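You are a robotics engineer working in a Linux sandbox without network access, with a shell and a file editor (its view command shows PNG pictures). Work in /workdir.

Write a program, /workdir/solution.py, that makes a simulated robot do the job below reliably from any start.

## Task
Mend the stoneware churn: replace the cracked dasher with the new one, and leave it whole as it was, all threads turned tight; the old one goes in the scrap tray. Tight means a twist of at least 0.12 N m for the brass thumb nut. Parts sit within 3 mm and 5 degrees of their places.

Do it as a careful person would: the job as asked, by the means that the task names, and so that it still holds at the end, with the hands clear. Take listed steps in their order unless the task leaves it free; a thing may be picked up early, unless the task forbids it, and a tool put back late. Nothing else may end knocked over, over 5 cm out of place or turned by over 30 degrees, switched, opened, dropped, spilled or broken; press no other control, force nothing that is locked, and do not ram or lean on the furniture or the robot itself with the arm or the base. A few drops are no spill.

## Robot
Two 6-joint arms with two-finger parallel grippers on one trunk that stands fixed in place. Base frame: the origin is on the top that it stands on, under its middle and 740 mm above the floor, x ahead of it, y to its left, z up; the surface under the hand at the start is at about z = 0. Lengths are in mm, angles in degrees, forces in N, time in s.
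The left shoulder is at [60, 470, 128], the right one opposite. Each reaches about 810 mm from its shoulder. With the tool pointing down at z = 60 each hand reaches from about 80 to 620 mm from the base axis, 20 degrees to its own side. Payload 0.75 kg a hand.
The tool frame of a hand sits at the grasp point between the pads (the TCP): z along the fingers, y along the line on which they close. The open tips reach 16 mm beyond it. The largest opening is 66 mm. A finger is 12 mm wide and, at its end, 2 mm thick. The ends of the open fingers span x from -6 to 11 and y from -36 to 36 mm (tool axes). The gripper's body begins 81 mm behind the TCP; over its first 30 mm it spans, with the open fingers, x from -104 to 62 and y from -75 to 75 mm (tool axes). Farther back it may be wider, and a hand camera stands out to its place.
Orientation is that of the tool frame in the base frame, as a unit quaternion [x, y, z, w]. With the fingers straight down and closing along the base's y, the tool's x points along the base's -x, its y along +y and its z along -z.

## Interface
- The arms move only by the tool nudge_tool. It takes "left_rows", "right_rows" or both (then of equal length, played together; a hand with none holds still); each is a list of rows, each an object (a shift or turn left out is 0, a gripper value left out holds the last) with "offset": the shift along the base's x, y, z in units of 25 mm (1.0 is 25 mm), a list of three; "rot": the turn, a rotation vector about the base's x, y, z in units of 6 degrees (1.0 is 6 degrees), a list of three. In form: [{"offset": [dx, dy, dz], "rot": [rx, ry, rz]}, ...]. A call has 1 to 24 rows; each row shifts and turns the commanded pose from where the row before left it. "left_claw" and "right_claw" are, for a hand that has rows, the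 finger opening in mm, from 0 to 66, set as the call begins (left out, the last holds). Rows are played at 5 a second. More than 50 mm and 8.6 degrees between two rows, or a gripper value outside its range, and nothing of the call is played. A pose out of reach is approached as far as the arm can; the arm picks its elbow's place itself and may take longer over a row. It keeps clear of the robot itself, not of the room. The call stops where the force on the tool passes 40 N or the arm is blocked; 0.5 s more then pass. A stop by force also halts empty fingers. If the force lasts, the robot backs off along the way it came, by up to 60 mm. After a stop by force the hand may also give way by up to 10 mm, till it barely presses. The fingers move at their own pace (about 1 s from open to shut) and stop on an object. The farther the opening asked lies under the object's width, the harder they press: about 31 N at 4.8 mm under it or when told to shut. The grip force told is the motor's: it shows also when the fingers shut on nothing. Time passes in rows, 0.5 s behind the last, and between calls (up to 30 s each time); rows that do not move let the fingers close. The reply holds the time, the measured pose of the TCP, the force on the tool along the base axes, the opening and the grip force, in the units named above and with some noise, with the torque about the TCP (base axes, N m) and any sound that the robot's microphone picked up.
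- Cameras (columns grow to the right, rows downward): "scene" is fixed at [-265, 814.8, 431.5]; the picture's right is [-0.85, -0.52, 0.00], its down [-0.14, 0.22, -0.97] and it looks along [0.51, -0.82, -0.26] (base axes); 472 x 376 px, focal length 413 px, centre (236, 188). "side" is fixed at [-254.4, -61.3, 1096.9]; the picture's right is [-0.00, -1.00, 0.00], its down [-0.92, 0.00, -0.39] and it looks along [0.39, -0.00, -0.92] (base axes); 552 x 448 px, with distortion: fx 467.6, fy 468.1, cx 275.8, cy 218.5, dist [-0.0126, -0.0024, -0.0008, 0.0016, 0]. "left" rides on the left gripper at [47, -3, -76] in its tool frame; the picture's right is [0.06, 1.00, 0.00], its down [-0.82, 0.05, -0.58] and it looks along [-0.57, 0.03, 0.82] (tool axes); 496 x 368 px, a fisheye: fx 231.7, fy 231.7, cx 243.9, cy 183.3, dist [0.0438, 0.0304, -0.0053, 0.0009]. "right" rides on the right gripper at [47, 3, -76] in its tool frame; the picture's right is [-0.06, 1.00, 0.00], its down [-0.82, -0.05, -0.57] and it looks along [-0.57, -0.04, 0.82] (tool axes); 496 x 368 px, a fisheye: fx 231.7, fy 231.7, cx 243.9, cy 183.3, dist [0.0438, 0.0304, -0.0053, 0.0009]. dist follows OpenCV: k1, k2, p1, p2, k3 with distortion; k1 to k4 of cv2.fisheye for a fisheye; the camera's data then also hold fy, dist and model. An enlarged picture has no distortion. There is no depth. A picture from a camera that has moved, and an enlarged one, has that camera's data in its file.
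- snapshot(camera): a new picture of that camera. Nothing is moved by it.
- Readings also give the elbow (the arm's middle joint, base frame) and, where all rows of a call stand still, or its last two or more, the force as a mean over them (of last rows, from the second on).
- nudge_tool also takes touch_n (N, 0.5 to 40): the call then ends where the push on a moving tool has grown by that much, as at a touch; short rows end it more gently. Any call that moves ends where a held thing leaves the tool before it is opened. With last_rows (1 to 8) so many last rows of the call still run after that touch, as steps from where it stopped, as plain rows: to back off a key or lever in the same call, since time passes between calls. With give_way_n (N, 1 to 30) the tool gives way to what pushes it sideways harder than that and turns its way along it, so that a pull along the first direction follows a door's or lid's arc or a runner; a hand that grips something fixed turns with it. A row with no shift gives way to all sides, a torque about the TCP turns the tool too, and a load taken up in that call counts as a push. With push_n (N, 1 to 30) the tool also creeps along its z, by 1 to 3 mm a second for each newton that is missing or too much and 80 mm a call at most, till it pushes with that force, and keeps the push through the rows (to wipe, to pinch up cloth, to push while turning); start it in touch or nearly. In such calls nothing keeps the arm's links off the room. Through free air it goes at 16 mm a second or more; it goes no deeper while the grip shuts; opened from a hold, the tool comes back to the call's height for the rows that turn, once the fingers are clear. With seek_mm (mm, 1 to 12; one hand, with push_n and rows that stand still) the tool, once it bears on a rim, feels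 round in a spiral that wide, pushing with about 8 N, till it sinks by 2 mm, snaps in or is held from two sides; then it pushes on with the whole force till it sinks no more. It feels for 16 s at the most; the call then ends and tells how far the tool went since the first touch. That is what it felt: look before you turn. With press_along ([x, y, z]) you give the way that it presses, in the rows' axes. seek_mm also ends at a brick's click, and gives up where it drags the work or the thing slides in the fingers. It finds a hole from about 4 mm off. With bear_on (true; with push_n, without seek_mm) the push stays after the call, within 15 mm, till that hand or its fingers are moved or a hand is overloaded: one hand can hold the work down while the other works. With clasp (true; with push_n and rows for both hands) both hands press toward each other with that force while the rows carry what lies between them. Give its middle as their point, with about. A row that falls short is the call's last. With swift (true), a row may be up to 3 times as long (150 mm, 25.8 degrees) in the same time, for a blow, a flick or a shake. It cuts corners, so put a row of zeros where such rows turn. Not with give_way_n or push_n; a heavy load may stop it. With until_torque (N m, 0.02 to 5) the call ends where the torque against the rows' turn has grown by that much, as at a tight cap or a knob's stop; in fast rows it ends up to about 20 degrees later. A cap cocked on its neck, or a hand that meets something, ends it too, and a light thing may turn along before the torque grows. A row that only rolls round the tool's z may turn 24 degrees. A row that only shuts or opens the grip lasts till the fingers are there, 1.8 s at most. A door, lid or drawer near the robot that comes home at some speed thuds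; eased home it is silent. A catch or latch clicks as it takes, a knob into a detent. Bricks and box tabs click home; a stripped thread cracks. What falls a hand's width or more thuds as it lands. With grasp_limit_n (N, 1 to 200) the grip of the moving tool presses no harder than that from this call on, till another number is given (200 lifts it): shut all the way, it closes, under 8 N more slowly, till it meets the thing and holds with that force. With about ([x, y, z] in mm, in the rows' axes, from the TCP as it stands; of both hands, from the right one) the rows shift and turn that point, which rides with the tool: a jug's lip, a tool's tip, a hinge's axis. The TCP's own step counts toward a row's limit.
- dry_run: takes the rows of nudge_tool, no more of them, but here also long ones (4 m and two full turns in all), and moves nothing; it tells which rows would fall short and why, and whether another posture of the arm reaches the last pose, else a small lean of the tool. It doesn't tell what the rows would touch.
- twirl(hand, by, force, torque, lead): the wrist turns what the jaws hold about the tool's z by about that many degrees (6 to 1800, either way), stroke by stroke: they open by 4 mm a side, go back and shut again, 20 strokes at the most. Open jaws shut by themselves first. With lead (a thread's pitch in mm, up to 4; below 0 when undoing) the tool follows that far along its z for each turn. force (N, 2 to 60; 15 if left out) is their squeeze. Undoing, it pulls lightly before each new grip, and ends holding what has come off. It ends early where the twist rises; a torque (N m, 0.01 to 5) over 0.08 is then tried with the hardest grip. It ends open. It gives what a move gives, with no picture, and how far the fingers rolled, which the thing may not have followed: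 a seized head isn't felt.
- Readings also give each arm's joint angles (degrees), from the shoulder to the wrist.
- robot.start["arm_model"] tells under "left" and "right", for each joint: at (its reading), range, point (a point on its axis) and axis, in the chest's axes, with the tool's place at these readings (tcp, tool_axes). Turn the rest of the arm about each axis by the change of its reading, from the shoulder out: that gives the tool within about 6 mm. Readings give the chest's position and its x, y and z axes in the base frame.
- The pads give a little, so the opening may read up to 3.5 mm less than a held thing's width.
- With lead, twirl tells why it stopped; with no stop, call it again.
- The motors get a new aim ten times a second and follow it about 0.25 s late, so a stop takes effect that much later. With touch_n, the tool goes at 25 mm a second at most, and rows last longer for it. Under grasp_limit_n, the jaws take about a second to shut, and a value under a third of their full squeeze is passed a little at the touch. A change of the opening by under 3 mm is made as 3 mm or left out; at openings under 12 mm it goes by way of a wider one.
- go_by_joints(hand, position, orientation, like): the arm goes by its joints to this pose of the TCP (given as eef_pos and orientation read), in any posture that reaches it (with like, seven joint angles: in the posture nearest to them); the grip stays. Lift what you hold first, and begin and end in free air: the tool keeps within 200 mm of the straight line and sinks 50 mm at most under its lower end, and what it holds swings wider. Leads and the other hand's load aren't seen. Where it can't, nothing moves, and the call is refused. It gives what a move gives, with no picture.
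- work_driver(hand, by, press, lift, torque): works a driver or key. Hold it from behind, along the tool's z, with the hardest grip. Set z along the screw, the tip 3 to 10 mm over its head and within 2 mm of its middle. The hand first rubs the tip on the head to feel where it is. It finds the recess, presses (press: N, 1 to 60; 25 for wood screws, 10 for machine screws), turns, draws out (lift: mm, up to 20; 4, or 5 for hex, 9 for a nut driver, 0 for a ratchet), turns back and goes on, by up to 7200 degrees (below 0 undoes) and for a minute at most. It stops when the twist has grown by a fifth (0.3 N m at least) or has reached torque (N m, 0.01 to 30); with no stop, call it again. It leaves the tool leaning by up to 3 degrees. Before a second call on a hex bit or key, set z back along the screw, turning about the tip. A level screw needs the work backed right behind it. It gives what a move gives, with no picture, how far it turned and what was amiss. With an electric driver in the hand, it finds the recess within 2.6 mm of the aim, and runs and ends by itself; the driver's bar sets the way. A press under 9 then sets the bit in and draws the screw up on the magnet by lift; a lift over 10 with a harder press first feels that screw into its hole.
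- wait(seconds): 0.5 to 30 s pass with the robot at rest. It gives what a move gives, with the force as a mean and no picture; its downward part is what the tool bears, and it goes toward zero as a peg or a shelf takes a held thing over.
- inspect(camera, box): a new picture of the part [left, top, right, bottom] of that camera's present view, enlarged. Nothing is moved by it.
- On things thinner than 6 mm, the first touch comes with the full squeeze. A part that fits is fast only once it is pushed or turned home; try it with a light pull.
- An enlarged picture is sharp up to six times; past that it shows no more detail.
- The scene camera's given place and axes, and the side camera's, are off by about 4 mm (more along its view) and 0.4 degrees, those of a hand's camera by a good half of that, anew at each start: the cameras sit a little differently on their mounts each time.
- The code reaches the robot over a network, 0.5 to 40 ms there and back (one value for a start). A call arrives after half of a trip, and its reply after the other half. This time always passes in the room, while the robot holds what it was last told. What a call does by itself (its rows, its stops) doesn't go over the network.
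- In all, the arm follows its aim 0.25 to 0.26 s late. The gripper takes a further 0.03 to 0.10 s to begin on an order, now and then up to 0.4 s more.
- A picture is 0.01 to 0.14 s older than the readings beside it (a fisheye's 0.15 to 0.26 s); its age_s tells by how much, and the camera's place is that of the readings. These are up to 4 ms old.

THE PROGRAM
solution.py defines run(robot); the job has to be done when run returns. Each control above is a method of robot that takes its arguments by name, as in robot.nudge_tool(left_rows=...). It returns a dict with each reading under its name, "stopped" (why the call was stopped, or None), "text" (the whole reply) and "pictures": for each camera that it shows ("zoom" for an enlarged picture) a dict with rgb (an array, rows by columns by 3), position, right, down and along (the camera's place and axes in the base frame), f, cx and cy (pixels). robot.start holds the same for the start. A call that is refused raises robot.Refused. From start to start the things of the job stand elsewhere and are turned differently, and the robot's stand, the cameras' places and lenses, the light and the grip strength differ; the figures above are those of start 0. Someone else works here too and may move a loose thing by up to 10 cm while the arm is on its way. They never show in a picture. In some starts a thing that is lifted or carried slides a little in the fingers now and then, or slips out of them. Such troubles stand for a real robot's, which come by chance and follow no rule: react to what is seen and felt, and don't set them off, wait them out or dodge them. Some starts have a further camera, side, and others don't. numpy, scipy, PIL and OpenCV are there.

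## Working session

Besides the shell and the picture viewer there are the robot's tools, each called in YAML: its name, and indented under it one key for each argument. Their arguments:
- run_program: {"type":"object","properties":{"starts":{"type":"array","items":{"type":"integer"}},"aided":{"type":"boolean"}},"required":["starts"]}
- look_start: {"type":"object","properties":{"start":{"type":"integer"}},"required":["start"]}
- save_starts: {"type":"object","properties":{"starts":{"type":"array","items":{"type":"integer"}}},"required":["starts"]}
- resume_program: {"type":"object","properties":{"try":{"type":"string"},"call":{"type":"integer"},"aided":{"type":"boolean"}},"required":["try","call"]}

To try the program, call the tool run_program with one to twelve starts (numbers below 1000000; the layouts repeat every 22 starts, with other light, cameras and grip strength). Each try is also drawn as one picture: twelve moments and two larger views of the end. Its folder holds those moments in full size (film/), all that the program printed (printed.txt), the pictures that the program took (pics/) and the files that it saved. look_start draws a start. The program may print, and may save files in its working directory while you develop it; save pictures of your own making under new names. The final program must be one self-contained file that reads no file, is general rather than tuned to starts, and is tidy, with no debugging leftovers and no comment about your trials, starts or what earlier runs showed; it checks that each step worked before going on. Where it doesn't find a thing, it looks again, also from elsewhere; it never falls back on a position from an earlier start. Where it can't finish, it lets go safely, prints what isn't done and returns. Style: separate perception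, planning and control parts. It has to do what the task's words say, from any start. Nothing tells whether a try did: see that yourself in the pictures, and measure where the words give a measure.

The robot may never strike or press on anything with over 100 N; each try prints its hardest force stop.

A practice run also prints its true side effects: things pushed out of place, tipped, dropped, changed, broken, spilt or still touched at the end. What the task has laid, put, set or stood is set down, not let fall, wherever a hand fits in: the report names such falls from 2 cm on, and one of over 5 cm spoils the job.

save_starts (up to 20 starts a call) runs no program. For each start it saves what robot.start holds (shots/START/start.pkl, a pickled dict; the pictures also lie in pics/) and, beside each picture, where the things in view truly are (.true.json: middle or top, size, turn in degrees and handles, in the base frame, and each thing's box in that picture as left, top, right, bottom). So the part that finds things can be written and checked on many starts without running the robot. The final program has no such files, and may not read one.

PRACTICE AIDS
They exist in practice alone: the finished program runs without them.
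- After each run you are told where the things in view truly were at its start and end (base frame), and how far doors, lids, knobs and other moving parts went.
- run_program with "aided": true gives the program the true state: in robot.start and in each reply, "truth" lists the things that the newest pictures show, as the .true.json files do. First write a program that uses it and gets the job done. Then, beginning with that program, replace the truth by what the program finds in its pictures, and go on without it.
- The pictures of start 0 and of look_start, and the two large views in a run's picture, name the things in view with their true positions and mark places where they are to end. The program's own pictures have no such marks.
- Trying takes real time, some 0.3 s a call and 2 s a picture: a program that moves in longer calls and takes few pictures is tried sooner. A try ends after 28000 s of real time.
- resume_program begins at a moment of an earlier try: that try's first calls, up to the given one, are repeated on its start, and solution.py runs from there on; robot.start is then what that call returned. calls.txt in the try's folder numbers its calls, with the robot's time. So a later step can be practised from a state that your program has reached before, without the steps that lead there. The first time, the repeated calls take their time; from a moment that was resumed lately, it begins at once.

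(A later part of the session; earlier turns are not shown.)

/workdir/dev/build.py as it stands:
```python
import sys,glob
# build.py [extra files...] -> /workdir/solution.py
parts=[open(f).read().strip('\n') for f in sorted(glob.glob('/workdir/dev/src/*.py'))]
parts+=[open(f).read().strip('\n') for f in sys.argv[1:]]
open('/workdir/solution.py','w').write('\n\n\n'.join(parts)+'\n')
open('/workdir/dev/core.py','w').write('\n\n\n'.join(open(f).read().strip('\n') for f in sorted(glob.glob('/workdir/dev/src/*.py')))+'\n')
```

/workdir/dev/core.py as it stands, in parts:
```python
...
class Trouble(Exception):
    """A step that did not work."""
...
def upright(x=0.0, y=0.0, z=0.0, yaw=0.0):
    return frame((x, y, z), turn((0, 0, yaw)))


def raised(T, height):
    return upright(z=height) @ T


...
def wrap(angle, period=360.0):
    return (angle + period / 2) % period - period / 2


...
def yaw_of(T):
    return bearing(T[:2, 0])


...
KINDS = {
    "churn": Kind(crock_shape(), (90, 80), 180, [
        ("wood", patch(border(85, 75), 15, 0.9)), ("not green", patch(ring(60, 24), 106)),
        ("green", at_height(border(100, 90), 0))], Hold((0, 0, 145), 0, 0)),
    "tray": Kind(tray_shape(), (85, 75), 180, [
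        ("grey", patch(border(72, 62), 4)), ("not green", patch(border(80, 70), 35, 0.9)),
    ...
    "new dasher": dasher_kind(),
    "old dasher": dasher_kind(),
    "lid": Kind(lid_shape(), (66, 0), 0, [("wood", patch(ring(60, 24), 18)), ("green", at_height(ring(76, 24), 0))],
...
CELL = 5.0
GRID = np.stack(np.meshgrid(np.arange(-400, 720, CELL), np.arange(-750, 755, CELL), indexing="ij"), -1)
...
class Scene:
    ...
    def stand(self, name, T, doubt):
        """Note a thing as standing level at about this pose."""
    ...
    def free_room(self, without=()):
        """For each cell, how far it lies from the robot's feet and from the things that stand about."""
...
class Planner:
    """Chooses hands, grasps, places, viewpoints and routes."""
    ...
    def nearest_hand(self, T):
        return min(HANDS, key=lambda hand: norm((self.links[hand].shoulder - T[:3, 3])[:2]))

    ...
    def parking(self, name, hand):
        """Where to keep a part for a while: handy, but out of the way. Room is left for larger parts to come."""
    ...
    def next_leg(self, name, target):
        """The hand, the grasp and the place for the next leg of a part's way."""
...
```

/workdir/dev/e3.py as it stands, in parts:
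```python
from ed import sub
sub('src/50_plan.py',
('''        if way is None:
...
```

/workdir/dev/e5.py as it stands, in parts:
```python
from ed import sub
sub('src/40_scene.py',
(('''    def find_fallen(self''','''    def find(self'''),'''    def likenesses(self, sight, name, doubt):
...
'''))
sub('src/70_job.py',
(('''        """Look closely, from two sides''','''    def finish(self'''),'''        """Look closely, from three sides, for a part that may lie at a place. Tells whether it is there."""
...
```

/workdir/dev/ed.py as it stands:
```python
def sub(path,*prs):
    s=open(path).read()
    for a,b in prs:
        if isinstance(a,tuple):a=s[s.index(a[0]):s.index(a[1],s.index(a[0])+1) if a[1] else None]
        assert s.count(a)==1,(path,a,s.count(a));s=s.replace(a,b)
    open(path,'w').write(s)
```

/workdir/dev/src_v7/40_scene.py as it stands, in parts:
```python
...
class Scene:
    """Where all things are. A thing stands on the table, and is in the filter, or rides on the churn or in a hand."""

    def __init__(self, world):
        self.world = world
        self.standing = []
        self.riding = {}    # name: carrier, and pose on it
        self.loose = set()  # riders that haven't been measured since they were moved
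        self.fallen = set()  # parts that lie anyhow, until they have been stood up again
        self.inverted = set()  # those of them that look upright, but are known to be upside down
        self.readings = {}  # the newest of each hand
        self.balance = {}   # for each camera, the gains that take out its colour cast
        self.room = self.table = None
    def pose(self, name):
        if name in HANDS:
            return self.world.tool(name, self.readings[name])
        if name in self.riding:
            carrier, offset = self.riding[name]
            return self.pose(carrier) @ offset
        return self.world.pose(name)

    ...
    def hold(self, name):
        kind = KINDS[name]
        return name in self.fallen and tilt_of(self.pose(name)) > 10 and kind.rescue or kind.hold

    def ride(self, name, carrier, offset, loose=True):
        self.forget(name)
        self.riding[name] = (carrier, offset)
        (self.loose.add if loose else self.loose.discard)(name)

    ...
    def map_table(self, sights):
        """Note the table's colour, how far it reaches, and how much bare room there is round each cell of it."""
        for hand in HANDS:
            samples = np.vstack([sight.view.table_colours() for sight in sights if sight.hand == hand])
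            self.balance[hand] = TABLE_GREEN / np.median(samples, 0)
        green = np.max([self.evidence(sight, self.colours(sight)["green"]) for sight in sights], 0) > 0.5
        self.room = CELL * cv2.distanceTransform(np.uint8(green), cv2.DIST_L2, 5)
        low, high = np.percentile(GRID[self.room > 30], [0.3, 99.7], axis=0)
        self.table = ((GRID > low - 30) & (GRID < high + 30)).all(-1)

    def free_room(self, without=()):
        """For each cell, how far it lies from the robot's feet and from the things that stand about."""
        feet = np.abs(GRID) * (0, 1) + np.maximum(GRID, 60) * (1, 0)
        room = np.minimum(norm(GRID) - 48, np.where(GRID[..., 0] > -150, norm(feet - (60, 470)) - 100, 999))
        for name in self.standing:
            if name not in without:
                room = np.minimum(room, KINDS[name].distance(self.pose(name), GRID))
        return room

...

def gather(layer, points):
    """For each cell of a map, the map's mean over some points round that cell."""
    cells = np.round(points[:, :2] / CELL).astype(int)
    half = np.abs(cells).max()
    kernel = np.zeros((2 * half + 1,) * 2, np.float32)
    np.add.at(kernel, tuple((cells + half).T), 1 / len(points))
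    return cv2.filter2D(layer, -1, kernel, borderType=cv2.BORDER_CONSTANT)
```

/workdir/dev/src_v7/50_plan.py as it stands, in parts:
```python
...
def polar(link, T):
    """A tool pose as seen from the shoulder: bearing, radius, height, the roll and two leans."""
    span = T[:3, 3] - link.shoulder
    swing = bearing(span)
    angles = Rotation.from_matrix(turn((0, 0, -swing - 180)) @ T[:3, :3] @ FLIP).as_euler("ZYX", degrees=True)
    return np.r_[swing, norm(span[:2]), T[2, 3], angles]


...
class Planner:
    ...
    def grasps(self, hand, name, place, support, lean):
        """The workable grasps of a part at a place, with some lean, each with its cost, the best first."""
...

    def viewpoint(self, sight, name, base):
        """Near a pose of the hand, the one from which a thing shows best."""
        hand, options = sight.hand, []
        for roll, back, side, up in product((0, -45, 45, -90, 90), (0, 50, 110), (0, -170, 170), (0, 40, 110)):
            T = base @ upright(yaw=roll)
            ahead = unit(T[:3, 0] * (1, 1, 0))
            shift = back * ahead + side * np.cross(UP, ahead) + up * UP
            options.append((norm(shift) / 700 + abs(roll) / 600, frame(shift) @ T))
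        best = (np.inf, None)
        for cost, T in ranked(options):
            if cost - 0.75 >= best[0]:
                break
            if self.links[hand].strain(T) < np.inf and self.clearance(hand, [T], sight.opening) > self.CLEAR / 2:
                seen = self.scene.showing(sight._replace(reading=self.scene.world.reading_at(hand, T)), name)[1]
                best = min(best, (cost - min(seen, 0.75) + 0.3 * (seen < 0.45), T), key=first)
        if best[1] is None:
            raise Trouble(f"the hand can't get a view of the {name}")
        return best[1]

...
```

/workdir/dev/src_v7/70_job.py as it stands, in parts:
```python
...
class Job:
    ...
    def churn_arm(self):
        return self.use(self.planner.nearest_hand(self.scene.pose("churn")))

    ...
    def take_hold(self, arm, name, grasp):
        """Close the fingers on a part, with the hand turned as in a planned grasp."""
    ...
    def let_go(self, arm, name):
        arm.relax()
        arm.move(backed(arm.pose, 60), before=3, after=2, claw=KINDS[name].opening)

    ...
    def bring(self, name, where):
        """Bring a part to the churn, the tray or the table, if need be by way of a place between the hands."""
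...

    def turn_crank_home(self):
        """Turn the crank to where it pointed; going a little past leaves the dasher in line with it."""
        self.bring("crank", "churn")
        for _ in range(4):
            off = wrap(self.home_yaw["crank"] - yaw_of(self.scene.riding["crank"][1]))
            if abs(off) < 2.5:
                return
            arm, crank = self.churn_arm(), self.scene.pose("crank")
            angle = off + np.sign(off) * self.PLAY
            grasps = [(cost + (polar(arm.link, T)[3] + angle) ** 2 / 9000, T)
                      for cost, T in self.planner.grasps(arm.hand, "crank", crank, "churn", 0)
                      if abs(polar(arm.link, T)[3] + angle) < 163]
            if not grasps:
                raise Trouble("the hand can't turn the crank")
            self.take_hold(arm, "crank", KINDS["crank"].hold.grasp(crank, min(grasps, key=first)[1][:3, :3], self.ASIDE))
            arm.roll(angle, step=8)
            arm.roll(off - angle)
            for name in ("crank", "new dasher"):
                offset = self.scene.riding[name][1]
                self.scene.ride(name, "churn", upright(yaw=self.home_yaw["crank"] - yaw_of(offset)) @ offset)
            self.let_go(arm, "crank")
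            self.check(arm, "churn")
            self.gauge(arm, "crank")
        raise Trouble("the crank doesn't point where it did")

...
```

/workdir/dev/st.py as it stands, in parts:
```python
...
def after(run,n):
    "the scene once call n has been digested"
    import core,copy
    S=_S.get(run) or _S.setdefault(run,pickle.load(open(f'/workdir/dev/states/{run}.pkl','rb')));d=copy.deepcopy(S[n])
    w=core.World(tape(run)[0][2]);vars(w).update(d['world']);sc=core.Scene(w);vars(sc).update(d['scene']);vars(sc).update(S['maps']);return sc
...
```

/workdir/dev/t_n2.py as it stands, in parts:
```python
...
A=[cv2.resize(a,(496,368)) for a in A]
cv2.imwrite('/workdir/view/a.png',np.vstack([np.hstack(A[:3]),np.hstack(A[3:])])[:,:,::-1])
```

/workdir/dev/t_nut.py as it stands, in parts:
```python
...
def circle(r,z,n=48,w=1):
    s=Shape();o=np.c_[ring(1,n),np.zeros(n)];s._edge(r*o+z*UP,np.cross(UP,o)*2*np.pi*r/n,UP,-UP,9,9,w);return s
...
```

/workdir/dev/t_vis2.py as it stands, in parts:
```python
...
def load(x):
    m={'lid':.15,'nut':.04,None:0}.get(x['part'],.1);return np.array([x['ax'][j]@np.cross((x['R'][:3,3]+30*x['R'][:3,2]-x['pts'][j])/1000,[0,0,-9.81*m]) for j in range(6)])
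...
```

View /workdir/runs/070_start38/film.png

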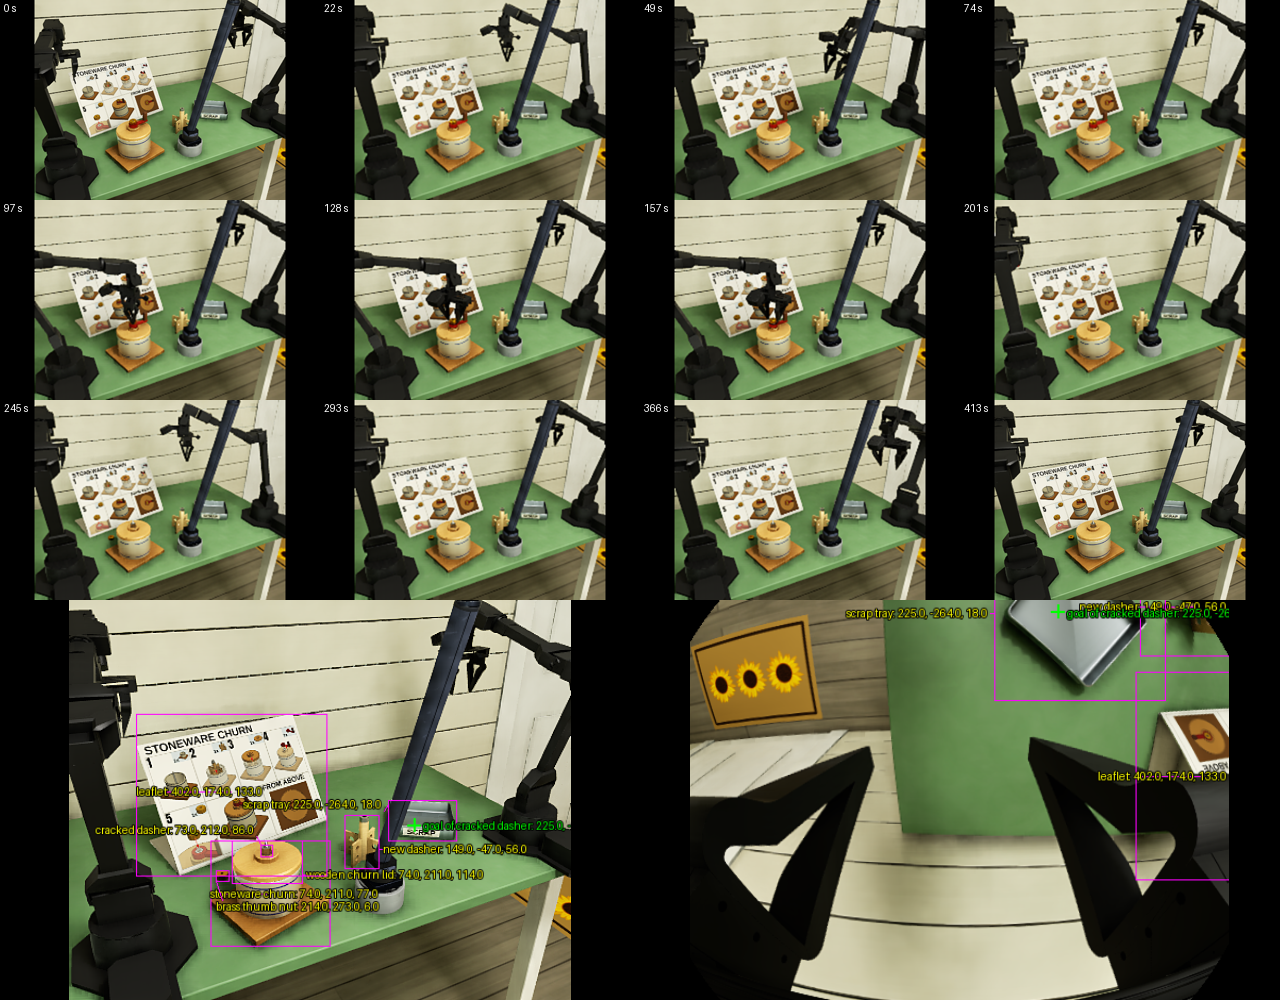

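```bash
cd /workdir/dev; export OMP_NUM_THREADS=1 OPENBLAS_NUM_THREADS=1; python - <<'E'
from ed import sub
sub('src/40_scene.py',("cv2.distanceTransform(np.uint8(green), cv2.DIST_L2, 5)","cv2.distanceTransform(np.pad(np.uint8(green), 1), cv2.DIST_L2, 5)[1:-1, 1:-1]"))
sub('src/70_job.py',(("    def turn_crank_home(","            self.let_go(arm, \"crank\")"),'''    def turn_crank_home(self):
        """Turn the crank to where it pointed; going a little past leaves the dasher in line with it."""
        scene = self.scene
        self.bring("crank", "churn")
        for _ in range(5):
            yaw = yaw_of(scene.riding["crank"][1])
            off = wrap(self.home_yaw["crank"] - yaw)
            if abs(off) < 2.5:
                return
            arm = self.churn_arm()
            grasp, angle = self.planner.swing(arm.hand, off, self.PLAY)
            self.take_hold(arm, "crank", KINDS["crank"].hold.grasp(scene.pose("crank"), grasp[:3, :3], self.ASIDE))
            arm.roll(angle, step=8)
            arm.roll(-np.sign(angle) * self.PLAY)
            for name in ("crank", "new dasher"):
                offset = scene.riding[name][1]
                scene.ride(name, "churn", upright(yaw=yaw + angle - np.sign(angle) * self.PLAY - yaw_of(offset)) @ offset)
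'''))
sub('src/50_plan.py',("    def viewpoint(",'''    def swing(self, hand, wanted, overshoot):
        """The grasp and the turn of the wrist that take the crank round by an angle, or as far as the wrist goes."""
        options = []
        for cost, T in self.grasps(hand, "crank", self.scene.pose("crank"), "churn", 0):
            roll = polar(self.links[hand], T)[3]
            for whole in (wanted, wanted - 360 * np.sign(wanted)):
                aim = roll + whole + np.sign(whole) * overshoot
                end = np.clip(aim, -160, 160)
                options.append((cost + end ** 2 / 9000 + abs(whole) / 200 + abs(aim - end) / 3, T, end - roll))
        if not options:
            raise Trouble("the hand can't turn the crank")
        return min(options, key=first)[1:]

    def viewpoint('''))
E
python build.py dbg.py tape.py
for r in 070_start38 070_start48; do (python rec_states.py $r >/dev/null 2>&1 &) ; done; sleep 100; ls states
```

```text
021_start15.pkl
021_start5.pkl
022_start31.pkl
022_start37.pkl
023_start23.pkl
023_start26.pkl
024_start24.pkl
024_start27.pkl
025_start42.pkl
025_start49.pkl
026_start32.pkl
026_start33.pkl
026_start35.pkl
026_start45.pkl
027_start47.pkl
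070_start38.pkl
070_start48.pkl
```

```bash
cd /workdir/dev; export OMP_NUM_THREADS=1 OPENBLAS_NUM_THREADS=1; cat > t_sw.py <<'E'
from st import *
import core
np.set_printoptions(precision=0,suppress=True,linewidth=200)
ims=[]
for run in sorted(os.listdir('states')):
    run=run[:-4];S=pickle.load(open(f'states/{run}.pkl','rb'))
    n=next(k for k in sorted(x for x in S if isinstance(x,int)) if k>45)
    sc=after(run,n);pl=core.Planner(sc)
    sc.room=CELL*cv2.distanceTransform(np.pad(np.uint8(sc.room>0),1),cv2.DIST_L2,5)[1:-1,1:-1]
    hand=pl.nearest_hand(sc.pose('churn'));im=np.uint8(np.dstack([np.minimum(sc.room,sc.free_room()).clip(0,100)*2.5]*3));im[sc.room==0]=(60,0,0)
    for name in('nut','crank','lid'):
        p=pl.parking(name,hand);c=((p[:2,3]-GRID[0,0])/CELL).astype(int);cv2.circle(im,(int(c[1]),int(c[0])),int(KINDS[name].radius/CELL),(0,0,255),1);sc.stand(name,p,1)
    cv2.putText(im,run[4:],(5,15),0,.5,(0,255,255));ims.append(im[::-1,::-1][30:190]if 0 else im[50:210])
    worst=0
    for yaw0 in (0,):
      for off0 in (180,-178,100,-100,40,-40,8,-8):
        yaw=yaw0-off0
        for k in range(6):
            off=wrap(yaw0-yaw)
            if abs(off)<2.5:break
            sc.ride('crank','churn',upright(z=129,yaw=yaw));g,a=pl.swing(hand,off,6);yaw+=a-np.sign(a)*6
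        worst=max(worst,k)
    print(run,worst,end='; ')
ims+=[0*ims[0]]*(-len(ims)%4)
cv2.imwrite('/workdir/view/a.png',np.vstack([np.hstack(ims[k:k+4]) for k in range(0,len(ims),4)]))
E
python t_sw.py
```

```text
021_start15 1; 021_start5 1; 022_start31 1; 022_start37 1; 023_start23 1; 023_start26 1; 024_start24 1; 024_start27 1; 025_start42 1; 025_start49 1; 026_start32 1; 026_start33 1; 026_start35 1; 026_start45 1; 027_start47 1; 070_start38 1; 070_start48 1; 
```

View /workdir/view/a.png

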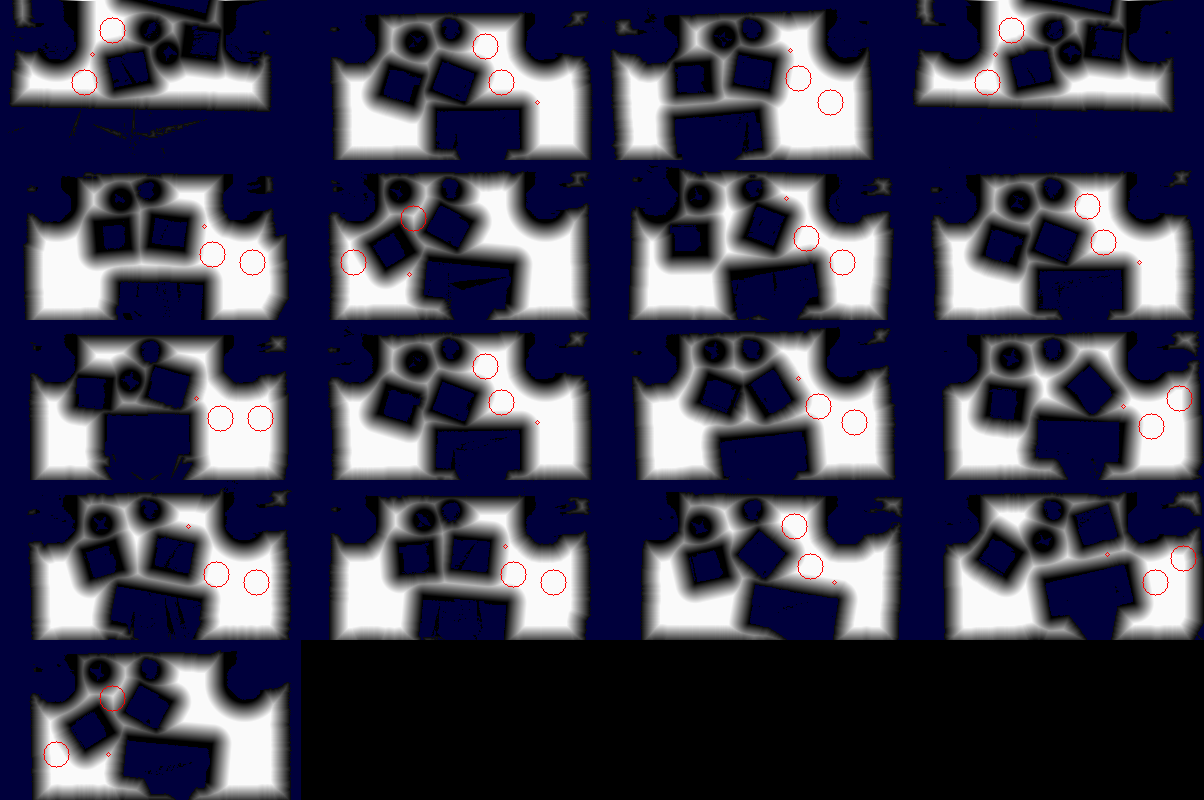

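```bash
cd /workdir/dev; export OMP_NUM_THREADS=1 OPENBLAS_NUM_THREADS=1; python - <<'E'
from ed import sub
sub('src/40_scene.py',(("        self.room = CELL * cv2.dist","    def free_room("),'''        low, high = np.percentile(GRID[depth_inside(green) > 30], [0.3, 99.7], axis=0)
        self.table = ((GRID > low - 30) & (GRID < high + 30)).all(-1)
        self.room = np.minimum(depth_inside(green), depth_inside(self.table) - self.BRINK)

'''),
('''or in a hand."""

    def __init__(self, world):''','''or in a hand."""
    BRINK = 40.0   # the strip along the table's edge that is left alone

    def __init__(self, world):'''),
("def gather(",'''def depth_inside(mask):
    """For each cell of a map, how far it lies inside a region."""
    return CELL * cv2.distanceTransform(np.pad(np.uint8(mask), 1), cv2.DIST_L2, 5)[1:-1, 1:-1]


def gather('''))
E
python build.py dbg.py tape.py
printf '%s\n' 22 46 53 56 58 59 39 40 41 43 | xargs -P2 -I{} python rec_states.py 070_start{} >/dev/null 2>&1; ls states | wc -l
```

```text
27
```

```bash
cd /workdir/dev; export OMP_NUM_THREADS=1 OPENBLAS_NUM_THREADS=1; cat > t_sw.py <<'E'
from st import *
import core,time
np.set_printoptions(precision=0,suppress=True,linewidth=200)
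ims={}
for run in sorted(os.listdir('states'),reverse=True):
    run=run[:-4];lay=int(run.split('start')[1])%22
    if lay in ims:continue
    S=pickle.load(open(f'states/{run}.pkl','rb'))
    n=next(k for k in sorted(x for x in S if isinstance(x,int)) if k>45)
    sc=after(run,n);pl=core.Planner(sc);g=sc.room>0
    low,high=np.percentile(GRID[core.depth_inside(g)>30],[.3,99.7],axis=0);sc.table=((GRID>low-30)&(GRID<high+30)).all(-1)
    sc.room=np.minimum(core.depth_inside(g),core.depth_inside(sc.table)-40)
    hand=pl.nearest_hand(sc.pose('churn'));im=np.uint8(np.dstack([np.minimum(sc.room,sc.free_room()).clip(0,100)*2.5]*3));im[~sc.table]=(60,0,0)
    def mark(name,p,col):
        c=((p[:2,3]-GRID[0,0])/CELL).astype(int);cv2.circle(im,(int(c[1]),int(c[0])),int(KINDS[name].radius/CELL),col,1)
    try:
        for name in('nut','crank','lid'):
            p=pl.parking(name,hand);mark(name,p,(0,0,255));sc.stand(name,p,1)
        for name,target in(('old dasher',(raised(sc.pose('tray'),4),'tray')),('new dasher',(raised(sc.pose('churn'),30),'churn'))):
            for k in range(3):
                h,gr,(place,sup)=pl.next_leg(name,target);sc.stand(name,place,1)
                if sup:break
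                mark(name,place,(0,200,0))
    except core.Trouble as e:print(run,e)
    cv2.putText(im,str(lay),(5,65),0,.5,(0,255,255));ims[lay]=im[40:210]
ims=[ims[k] for k in sorted(ims)];ims+=[0*ims[0]]*(-len(ims)%4)
cv2.imwrite('/workdir/view/a.png',np.vstack([np.hstack(ims[k:k+4]) for k in range(0,len(ims),4)]))
E
python t_sw.py
```

```text
(no output)
```

View /workdir/view/a.png

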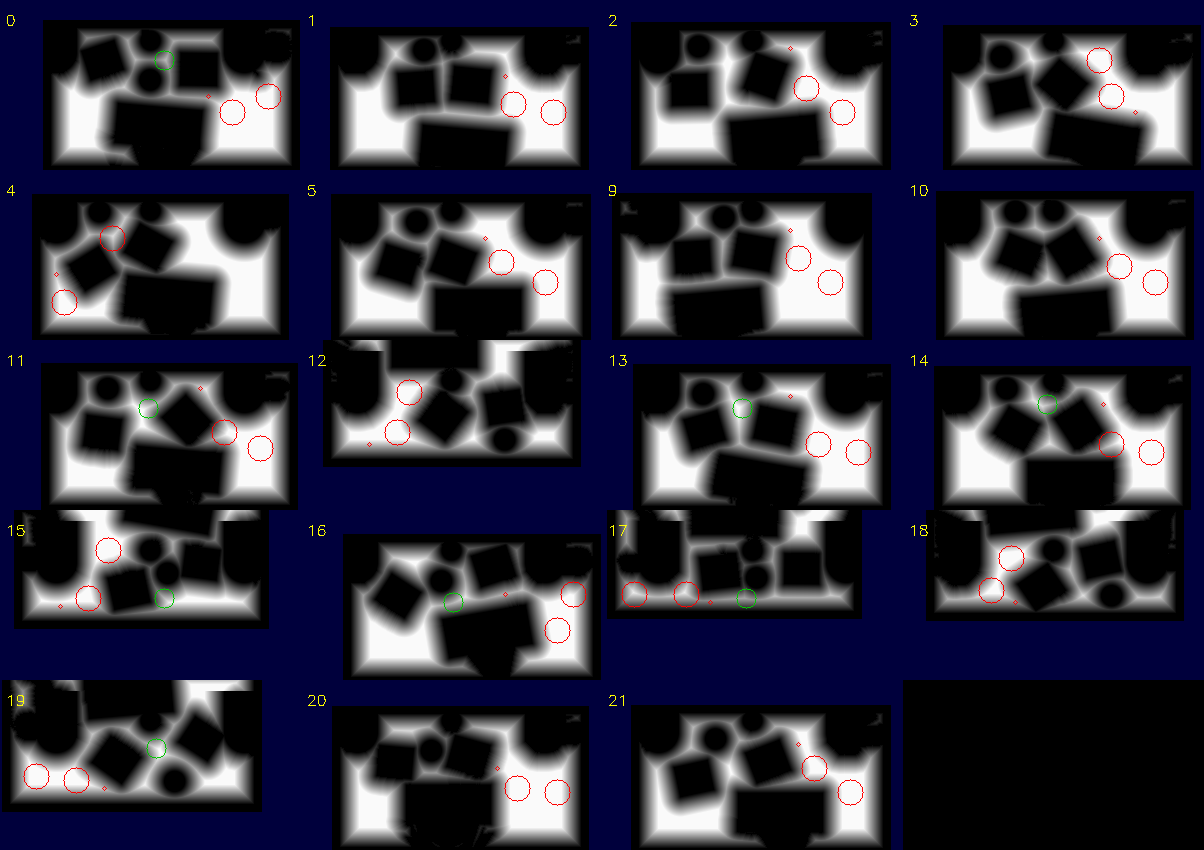

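```bash
cd /workdir/dev && ls src && wc -l src/*.py && ls resume.txt 2>&1; python build.py && wc /workdir/solution.py && python -m pyflakes /workdir/solution.py 2>&1 | head
```

```text
10_geometry.py
20_shapes.py
25_parts.py
30_estimate.py
40_scene.py
50_plan.py
60_control.py
70_job.py
   128 src/10_geometry.py
   297 src/20_shapes.py
   186 src/25_parts.py
   164 src/30_estimate.py
   394 src/40_scene.py
   338 src/50_plan.py
   205 src/60_control.py
   527 src/70_job.py
  2239 total
ls: cannot access 'resume.txt': No such file or directory
  2253  13255 110229 /workdir/solution.py
python3.13: No module named pyflakes
```

```bash
cd /workdir/dev && cat src/10_geometry.py src/20_shapes.py
```

```text
"""Replace the cracked dasher of the stoneware churn.

Lengths are in mm and angles in degrees; a pose is a 4 x 4 matrix.
"""
from dataclasses import dataclass
from functools import partial
from itertools import product
from typing import NamedTuple

import cv2
import numpy as np
from scipy.spatial.transform import Rotation

HANDS = ("left", "right")
UP = np.array([0.0, 0.0, 1.0])


class Trouble(Exception):
    """A step that did not work."""


# ============================================================================
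# Geometry
# ============================================================================

def frame(place=(0, 0, 0), axes=np.eye(3)):
    T = np.eye(4)
    T[:3, :3], T[:3, 3] = axes, place
    return T


def turn(rotation_vector):
    return cv2.Rodrigues(np.radians(np.asarray(rotation_vector, float)))[0]


def turn_of(axes):
    return Rotation.from_matrix(axes).as_rotvec(degrees=True)


def upright(x=0.0, y=0.0, z=0.0, yaw=0.0):
    return frame((x, y, z), turn((0, 0, yaw)))


def raised(T, height):
    return upright(z=height) @ T


def inv(T):
    return frame(-T[:3, :3].T @ T[:3, 3], T[:3, :3].T)


def apply(T, points):
    return np.asarray(points, float) @ T[:3, :3].T + T[:3, 3]


def exp6(change):
    return frame(change[:3], turn(change[3:]))


def log6(T):
    return np.r_[T[:3, 3], turn_of(T[:3, :3])]


def norm(v):
    return np.linalg.norm(v, axis=-1)


def unit(v):
    v = np.asarray(v, float)
    return v / (norm(v)[..., None] + 1e-12)


def limited(v, length):
    return v * min(1, length / (norm(v) + 1e-12))


def wrap(angle, period=360.0):
    return (angle + period / 2) % period - period / 2


def bearing(v):
    return np.degrees(np.arctan2(v[1], v[0]))


def yaw_of(T):
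    return bearing(T[:2, 0])


def tilt_of(T):
    return np.degrees(np.arccos(np.clip(T[2, 2], -1, 1)))


def nearest_turn(T, like, period):
    """Of the poses that look the same as T, the one most like another."""
    yaw = yaw_of(inv(T) @ like)
    return T @ upright(yaw=yaw - wrap(yaw, period) if period else yaw)


def pairs(items):
    return zip(items, items[1:])


def ring(radius, count, phase=0.0):
    angles = np.radians(phase + np.arange(count) * 360.0 / count)
    return radius * np.c_[np.cos(angles), np.sin(angles)]


def hexagon(across_flats):
    return ring(across_flats / np.sqrt(3), 6, 30)


def at_height(points, z):
    return np.c_[points, np.full(len(points), z)]


def covariance(*deviations):
    return np.diag(np.square(np.hstack(deviations).astype(float)))


def turning_about(point, doubt):
    """The covariance of a pose, from one whose turns are about some point of the body."""
    lever = np.eye(6)
    lever[:3, 3:] = np.radians(np.cross(np.eye(3), point))
    return lever @ doubt @ lever.T


def rect(x0, x1, y0, y1):
    return np.array([(x0, y0), (x1, y0), (x1, y1), (x0, y1)], float)
# ============================================================================
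# Perception: shapes, and fitting them to the edges in a picture
# ============================================================================

class Shape:
    """A body as samples along its edges, and as convex solids that hide what lies behind them."""

    def __init__(self, rough=1.0):
        self.rough = rough              # by how many pixels its edges may miss its outline
        self.edges = np.zeros((0, 15))  # point, step to the next, normals and widths of the two faces, weight
        self.tubes = np.zeros((0, 6))   # point on an upright axis, radius, step to the next, side
        self.solids = []                # half-spaces: normal, offset

    def _edge(self, points, tangent, normal_a, normal_b, width_a, width_b, weight):
        columns = (points, tangent, normal_a, normal_b, [width_a, width_b, weight])
        self.edges = np.vstack([self.edges, np.hstack([np.broadcast_to(c, points.shape) for c in columns])])

    def lathe(self, profile, at=(0, 0), count=48, rungs=4, weights=None):
        """A turned body. The profile of (radius, height) runs outwards, up, inwards and down a bore."""
        profile = np.array(profile, float)
        out, middle = np.c_[ring(1, count, 180 / count), np.zeros(count)], np.r_[at, 0.0]
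        steps = np.diff(profile, axis=0)
        normals = [(step[1] * out - step[0] * UP) / norm(step) for step in steps]
        for i, weight in enumerate(weights or [1] * (len(profile) - 2)):
            if weight:
                points = middle + profile[i + 1, 0] * out + profile[i + 1, 1] * UP
                step = np.cross(UP, out) * 2 * np.pi * profile[i + 1, 0] / count
                self._edge(points, step, normals[i], normals[i + 1], *norm(steps[i:i + 2]), weight)
        for (r0, z0), (r1, z1) in zip(profile, profile[1:]):
            if z1 <= z0:
                continue
            if abs(r1 - r0) < 0.2 * (z1 - z0):
                for k in (np.arange(rungs) + 0.5) / max(rungs, 1):
                    rung = [*at, z0 + k * (z1 - z0), r0 + k * (r1 - r0), (z1 - z0) / rungs]
                    self.tubes = np.vstack([self.tubes, rung + [1], rung + [-1]])
            faces = unit(np.c_[ring(z1 - z0, 24), np.full(24, r0 - r1)])
            feet = middle + np.c_[ring(0.99 * r0, 24), np.full(24, z0)]
            self.solids.append(np.vstack([np.c_[faces, (faces * feet).sum(1)], [0, 0, 1, z1], [0, 0, -1, -z0]]))
        return self

    def prism(self, polygon, z0, z1, along=6, up=2, top=1, bottom=1):
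        """An upright prism on a convex, anticlockwise polygon. With no bottom edges, the top ones always count."""
        corners = np.c_[polygon, np.zeros(len(polygon))]
        sides = np.roll(corners, -1, 0) - corners
        lengths, normals = norm(sides), unit(np.cross(sides, UP))
        counts = zip(np.broadcast_to(along, len(corners)), np.broadcast_to(up, len(corners)))
        for i, (n, m) in enumerate(counts):
            for z, sign, weight in ((z1, 1, top), (z0, -1, bottom)):
                if weight and n:
                    points = corners[i] + spread(n) * sides[i] + z * UP
                    self._edge(points, sides[i] / n, normals[i], sign * UP, z1 - z0 if bottom else 999, lengths[i - 1], weight)
            if m:
                points = corners[i] + (z0 + spread(m) * (z1 - z0)) * UP
                self._edge(points, UP * (z1 - z0) / m, normals[i - 1], normals[i], lengths[i - 1], lengths[i], 1)
        self.solids.append(np.vstack([np.c_[normals, (normals * corners).sum(1)], [0, 0, 1, z1], [0, 0, -1, -z0]]))
        return self

    def hole(self, polygon, z, along=3):
        """The rim of a hole in a level face."""
        corners = np.c_[polygon, np.full(len(polygon), z)]
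        for corner, side in zip(corners, np.roll(corners, -1, 0) - corners):
            self._edge(corner + spread(along) * side, side / along, UP, unit(np.cross(UP, side)), 6, 12, 1)
        return self

    def wedge(self, near, far, around=(0,) * 4, lengthwise=(0,) * 4):
        """A convex body between two quadrilaterals, sampled round the near one and along its length."""
        near, far = np.array(near, float), np.array(far, float)
        middle = np.vstack([near, far]).mean(0)

        def plane(p, q, r):
            normal = unit(np.cross(q - p, r - p))
            normal *= np.sign(normal @ (p - middle))
            return np.r_[normal, normal @ p]

        sides = [plane(near[i], near[(i + 1) % 4], far[i]) for i in range(4)]
        cap = plane(*near[:3])
        for i in range(4):
            for end, face, n in ((near[(i + 1) % 4], cap, around[i]), (far[i], sides[i - 1], lengthwise[i])):
                if n:
                    self._edge(near[i] + spread(n) * (end - near[i]), (end - near[i]) / n, face[:3], sides[i][:3], 0, 0, 1)
        self.solids.append(np.array(sides + [cap, plane(*far[:3])]))
        return self

    def add(self, other, T=np.eye(4)):
        edges, tubes = other.edges.copy(), other.tubes.copy()
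        edges[:, :3], tubes[:, :3] = apply(T, edges[:, :3]), apply(T, tubes[:, :3])
        for k in (3, 6, 9):
            edges[:, k:k + 3] = edges[:, k:k + 3] @ T[:3, :3].T
        self.edges, self.tubes = np.vstack([self.edges, edges]), np.vstack([self.tubes, tubes])
        self.solids += other.placed(T)
        return self

    def placed(self, T):
        """The solids, moved to the pose T."""
        turned = [solid[:, :3] @ T[:3, :3].T for solid in self.solids]
        return [np.c_[n, solid[:, 3] + n @ T[:3, 3]] for n, solid in zip(turned, self.solids)]

    def outline(self, eye, focal):
        """All samples as seen from the eye: points, tangents and weights (0 where no edge shows)."""
        e, u = self.edges, self.tubes
        ray = eye - e[:, :3]
        a, b = (unit(ray) * e[:, 6:9]).sum(1), (unit(ray) * e[:, 9:12]).sum(1)
        crease = np.minimum(a * e[:, 12], b * e[:, 13]) * focal / norm(ray) > 3
        away = eye[:2] - u[:, :2]
        angle = np.arctan2(away[:, 1], away[:, 0]) + u[:, 5] * np.arccos(np.minimum(u[:, 3] / (norm(away) + 1e-6), 1))
        grazed = u[:, :3] + u[:, 3:4] * np.c_[np.cos(angle), np.sin(angle), np.zeros(len(u))]
        return (np.vstack([e[:, :3], grazed]), np.vstack([e[:, 3:6], u[:, 4:5] * UP]),
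                np.r_[e[:, 14] * ((a * b < 0) + 0.5 * crease), norm(away) > 1.3 * u[:, 3]])


def depth_outside(points, solids):
    """For each point, at least how far it lies outside all the solids."""
    planes, first = stacked(solids)
    return np.maximum.reduceat(planes[:, :3] @ points.T - planes[:, 3:], first).min(0)


def stacked(solids):
    return np.vstack(solids), np.cumsum([0] + [len(solid) for solid in solids[:-1]])


def spread(count):
    return ((np.arange(count) + 0.5) / count)[:, None]


def hidden(points, eye, solids, grow=0.0):
    """Which points have one of the solids between them and the eye."""
    if not solids:
        return np.zeros(len(points), bool)
    planes, first = stacked(solids)
    near = np.float32(planes[:, 3] + grow - planes[:, :3] @ eye)[:, None]
    far = np.float32(planes[:, 3:] + grow - planes[:, :3] @ points.T)
    share = far / (far - near + 1e-9)
    enter = np.maximum.reduceat(np.where(far < 0, np.where(near < 0, 2, share), 0), first)
    leave = np.minimum.reduceat(np.where(near < 0, share, 1), first)
    return (enter < leave).any(0)


class Fit(NamedTuple):
    pose: np.ndarray
    doubt: np.ndarray   # covariance of the pose
    match: float        # share of the visible outline that lies on edges
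    seen: float         # share of the outline that is visible

    @property
    def merit(self):
        """For comparing poses that hide more or less of a thing."""
        return self.match * np.sqrt(self.seen)

    @property
    def good(self):
        """Enough to confirm a thing where it is expected; the less of it shows, the better that has to match."""
        return self.match > 0.66 + 0.8 * max(0.25 - self.seen, 0) and self.seen > 0.08

    @property
    def sure(self):
        """Enough to tell a thing that was searched for."""
        return self.match > 0.71


class View:
    """A picture with its lens; its methods take points in the camera's frame."""

    def __init__(self, picture):
        self.rgb = np.asarray(picture["rgb"])
        self.size = np.array(self.rgb.shape[1::-1])
        axes = np.array([picture["right"], picture["down"], picture["along"]], float).T
        self.pose = frame(picture["position"], Rotation.from_matrix(axes).as_matrix())
        self.focal = np.array([picture["f"], picture.get("fy", picture["f"])], float)
        self.centre = np.array([picture["cx"], picture["cy"]], float) - 0.5
        self.fisheye, self.dist = picture.get("model") == "fisheye", picture.get("dist")
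        self.smooth = cv2.GaussianBlur(self.rgb.astype(np.float32), (0, 0), 0.7)

    def pixels(self, points):
        if self.fisheye:
            r = norm(points[..., :2]) + 1e-9
            angle = np.minimum(np.arctan2(r, points[..., 2]), 1.6)
            flat = points[..., :2] * (angle * np.polyval([*self.dist[::-1], 1], angle ** 2) / r)[..., None]
        else:
            flat = points[..., :2] / np.maximum(points[..., 2:], 1e-3)
            if self.dist is not None:
                flat = flat * np.polyval([*self.dist[1::-1], 1], np.minimum(norm(flat) ** 2, 2))[..., None]
        return flat * self.focal + self.centre

    def inside(self, pixels, margin=0):
        return ((pixels >= margin) & (pixels <= self.size - 1 - margin)).all(-1)

    def showing(self, shape, T):
        """The samples that the shape itself doesn't hide: points, tangents and weights."""
        eye = inv(T)[:3, 3]
        points, tangents, weights = shape.outline(eye, self.focal[0])
        keep = np.flatnonzero(weights)
        keep = keep[~hidden(points[keep], eye, shape.solids, -0.15)]
        return points[keep], tangents[keep], weights[keep]

    def visible(self, shape, T, blockers):
        """The samples that the picture shows: points, tangents and weights, and their share of the outline."""
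        points, tangents, weights = self.showing(shape, T)
        ahead = apply(T, points)
        pixels = self.pixels(ahead)
        weights = weights * np.minimum(norm(self.pixels(apply(T, points + tangents)) - pixels) / 4, 1)
        keep = np.flatnonzero(self.inside(pixels, 3) & (ahead[:, 2] > 5))
        keep = keep[~hidden(ahead[keep], np.zeros(3), blockers)]
        return points[keep], tangents[keep], weights[keep], weights[keep].sum() / (weights.sum() + 1e-9)

    def project(self, T, points, tangents):
        """Pixels of samples, and the normals of their edges in the picture."""
        pixels = self.pixels(apply(T, points))
        step = self.pixels(apply(T, points + 0.1 * tangents)) - pixels
        return pixels, unit(np.c_[-step[:, 1], step[:, 0]])

    def edges_near(self, pixels, normals, reach):
        """Offset and strength of the likeliest edge along each normal."""
        offsets = np.arange(-reach - 1, reach + 1.01, 0.5)
        lines = pixels[:, None] + offsets[None, :, None] * normals[:, None]
        across = (normals[:, ::-1] * [1, -1])[:, None]
        profile = sum(cv2.remap(self.smooth, (lines + k * across).astype(np.float32), None, cv2.INTER_LINEAR,
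                                borderMode=cv2.BORDER_REPLICATE) for k in (-1.5, 0, 1.5)) / 3
        slope, offsets = norm(profile[:, 2:] - profile[:, :-2]), offsets[1:-1]
        peak = (slope[:, 1:-1] >= slope[:, :-2]) & (slope[:, 1:-1] > slope[:, 2:])
        score = peak * np.sqrt(slope[:, 1:-1]) * np.exp(-0.5 * (offsets[1:-1] / (0.7 * reach)) ** 2)
        best, rows = score.argmax(1) + 1, np.arange(len(pixels))
        a, b, c = (slope[rows, best + k] for k in (-1, 0, 1))
        found = score.max(1) > 0
        return found * (offsets[best] + 0.25 * (a - c) / np.minimum(a - 2 * b + c, -1e-6)), found * b

    def table_colours(self):
        """The shares of red and blue, against green, in the pixels that look like the table."""
        hue, saturation, value = cv2.split(cv2.cvtColor(self.smooth / 255, cv2.COLOR_RGB2HSV))
        pixels = self.smooth[(55 < hue) & (hue < 170) & (saturation > 0.2) & (value > 0.15)]
        return pixels / pixels[:, 1:2]

    def colours(self, balance):
        """For each kind of colour, a picture that is 1 where it shows, -1 where not, and 0 where it is black."""
        hue, saturation, value = cv2.split(cv2.cvtColor(np.float32(self.smooth * balance / 255), cv2.COLOR_RGB2HSV))
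        green = (68 < hue) & (hue < 150) & (saturation > 0.25)
        masks = {"green": green, "not green": ~green, "grey": saturation <= 0.25,
                 "wood": (12 < hue) & (hue < 62) & (saturation > 0.33),
                 "brass": (24 < hue) & (hue < 62) & (saturation > 0.88),
                 "red": (np.abs(wrap(hue)) < 16) & (saturation > 0.5)}
        return {name: np.float32((2 * mask - 1) * (value > 0.1)) for name, mask in masks.items()}

    def best_shift(self, pixels, normals, weights, reach):
        """The shift of a whole outline that brings most of it onto edges."""
        steps = np.linspace(-reach, reach, 2 * min(int(reach), 14) + 1)
        shifts = np.stack(np.meshgrid(steps, steps), -1).reshape(-1, 1, 2)
        sides = [cv2.remap(self.smooth, np.float32(pixels + shifts + k * normals), None, cv2.INTER_LINEAR,
                           borderMode=cv2.BORDER_REPLICATE) for k in (-1, 1)]
        scores = np.sqrt(np.minimum(norm(sides[0] - sides[1]), 80)) @ weights
        return shifts[(scores * (1 - 0.15 * norm(shifts[:, 0]) / reach)).argmax(), 0]

    def fit(self, shape, guess, doubt, blockers=()):
        """Fit a shape, starting at a guessed pose with the covariance doubt."""
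        def slopes(T, points, normals):
            moved = self.pixels(np.array([apply(T @ step, points) for step in SMALL_STEPS]))
            return ((moved - self.pixels(apply(T, points))) * normals).sum(2).T / SMALL_STEP

        T, prior = guess, np.linalg.inv(doubt)
        points, tangents, weights, seen = self.visible(shape, T, blockers)
        if weights.sum() < 6:
            return Fit(guess, doubt, 0.0, 0.0)
        pixels, normals = self.project(T, points, tangents)
        J = slopes(T, points, normals)
        reach = np.clip(2 + 2.5 * np.sqrt(((J @ doubt) * J).sum(1).mean()), 4, 42)
        offsets = normals @ self.best_shift(pixels, normals, weights, reach)
        T = T @ exp6(np.linalg.solve(J.T @ J + prior, J.T @ offsets))
        for stage, reach in enumerate(np.maximum(reach * np.array([0.3, 0.2, 0.1, 0.05, 0, 0]), [3, 3, 2, 2, 2, 2])):
            if stage % 3 == 0:
                points, tangents, weights, seen = self.visible(shape, T, blockers)
                if weights.sum() < 6:
                    return Fit(guess, doubt, 0.0, 0.0)
            pixels, normals = self.project(T, points, tangents)
            J = slopes(T, points, normals)
            offsets, strength = self.edges_near(pixels, normals, round(reach))
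            targets = pixels + offsets[:, None] * normals
            for k in range(4):
                miss = ((self.pixels(apply(T, points)) - targets) * normals).sum(1)
                tolerance = max(0.5, reach / (2 + 1.5 * k))
                trust = weights * np.clip((strength - 3) / 12, 0, 1) / (1 + (miss / tolerance) ** 2) ** 1.5
                information = (J.T * trust) @ J + prior
                T = T @ exp6(-np.linalg.solve(information, (J.T * trust) @ miss + prior @ log6(inv(guess) @ T)))
        matched = (np.abs(miss) < shape.rough) & (strength > 5)
        return Fit(T, np.linalg.inv(information), weights @ matched / weights.sum(), seen)

    def fit_in_depth(self, shape, guess, doubt, blockers):
        """Fit a shape; after a middling match also start nearer and farther, as one rim may be taken for another."""
        fit = self.fit(shape, guess, doubt, blockers)
        if fit.match > 0.85:
            return fit
        ray = unit(shape.edges[:, :3].mean(0) - inv(guess)[:3, 3])
        step = ray * min(np.sqrt(ray @ doubt[:3, :3] @ ray), 3)
        others = [self.fit(shape, guess @ frame(k * step), doubt, blockers) for k in (-4, -2, 2, 4)]
        other = max(others, key=lambda other: other.match)
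        return other if other.match > fit.match + 0.04 else fit


SMALL_STEP = 0.01
SMALL_STEPS = [exp6(SMALL_STEP * step) for step in np.eye(6)]
```

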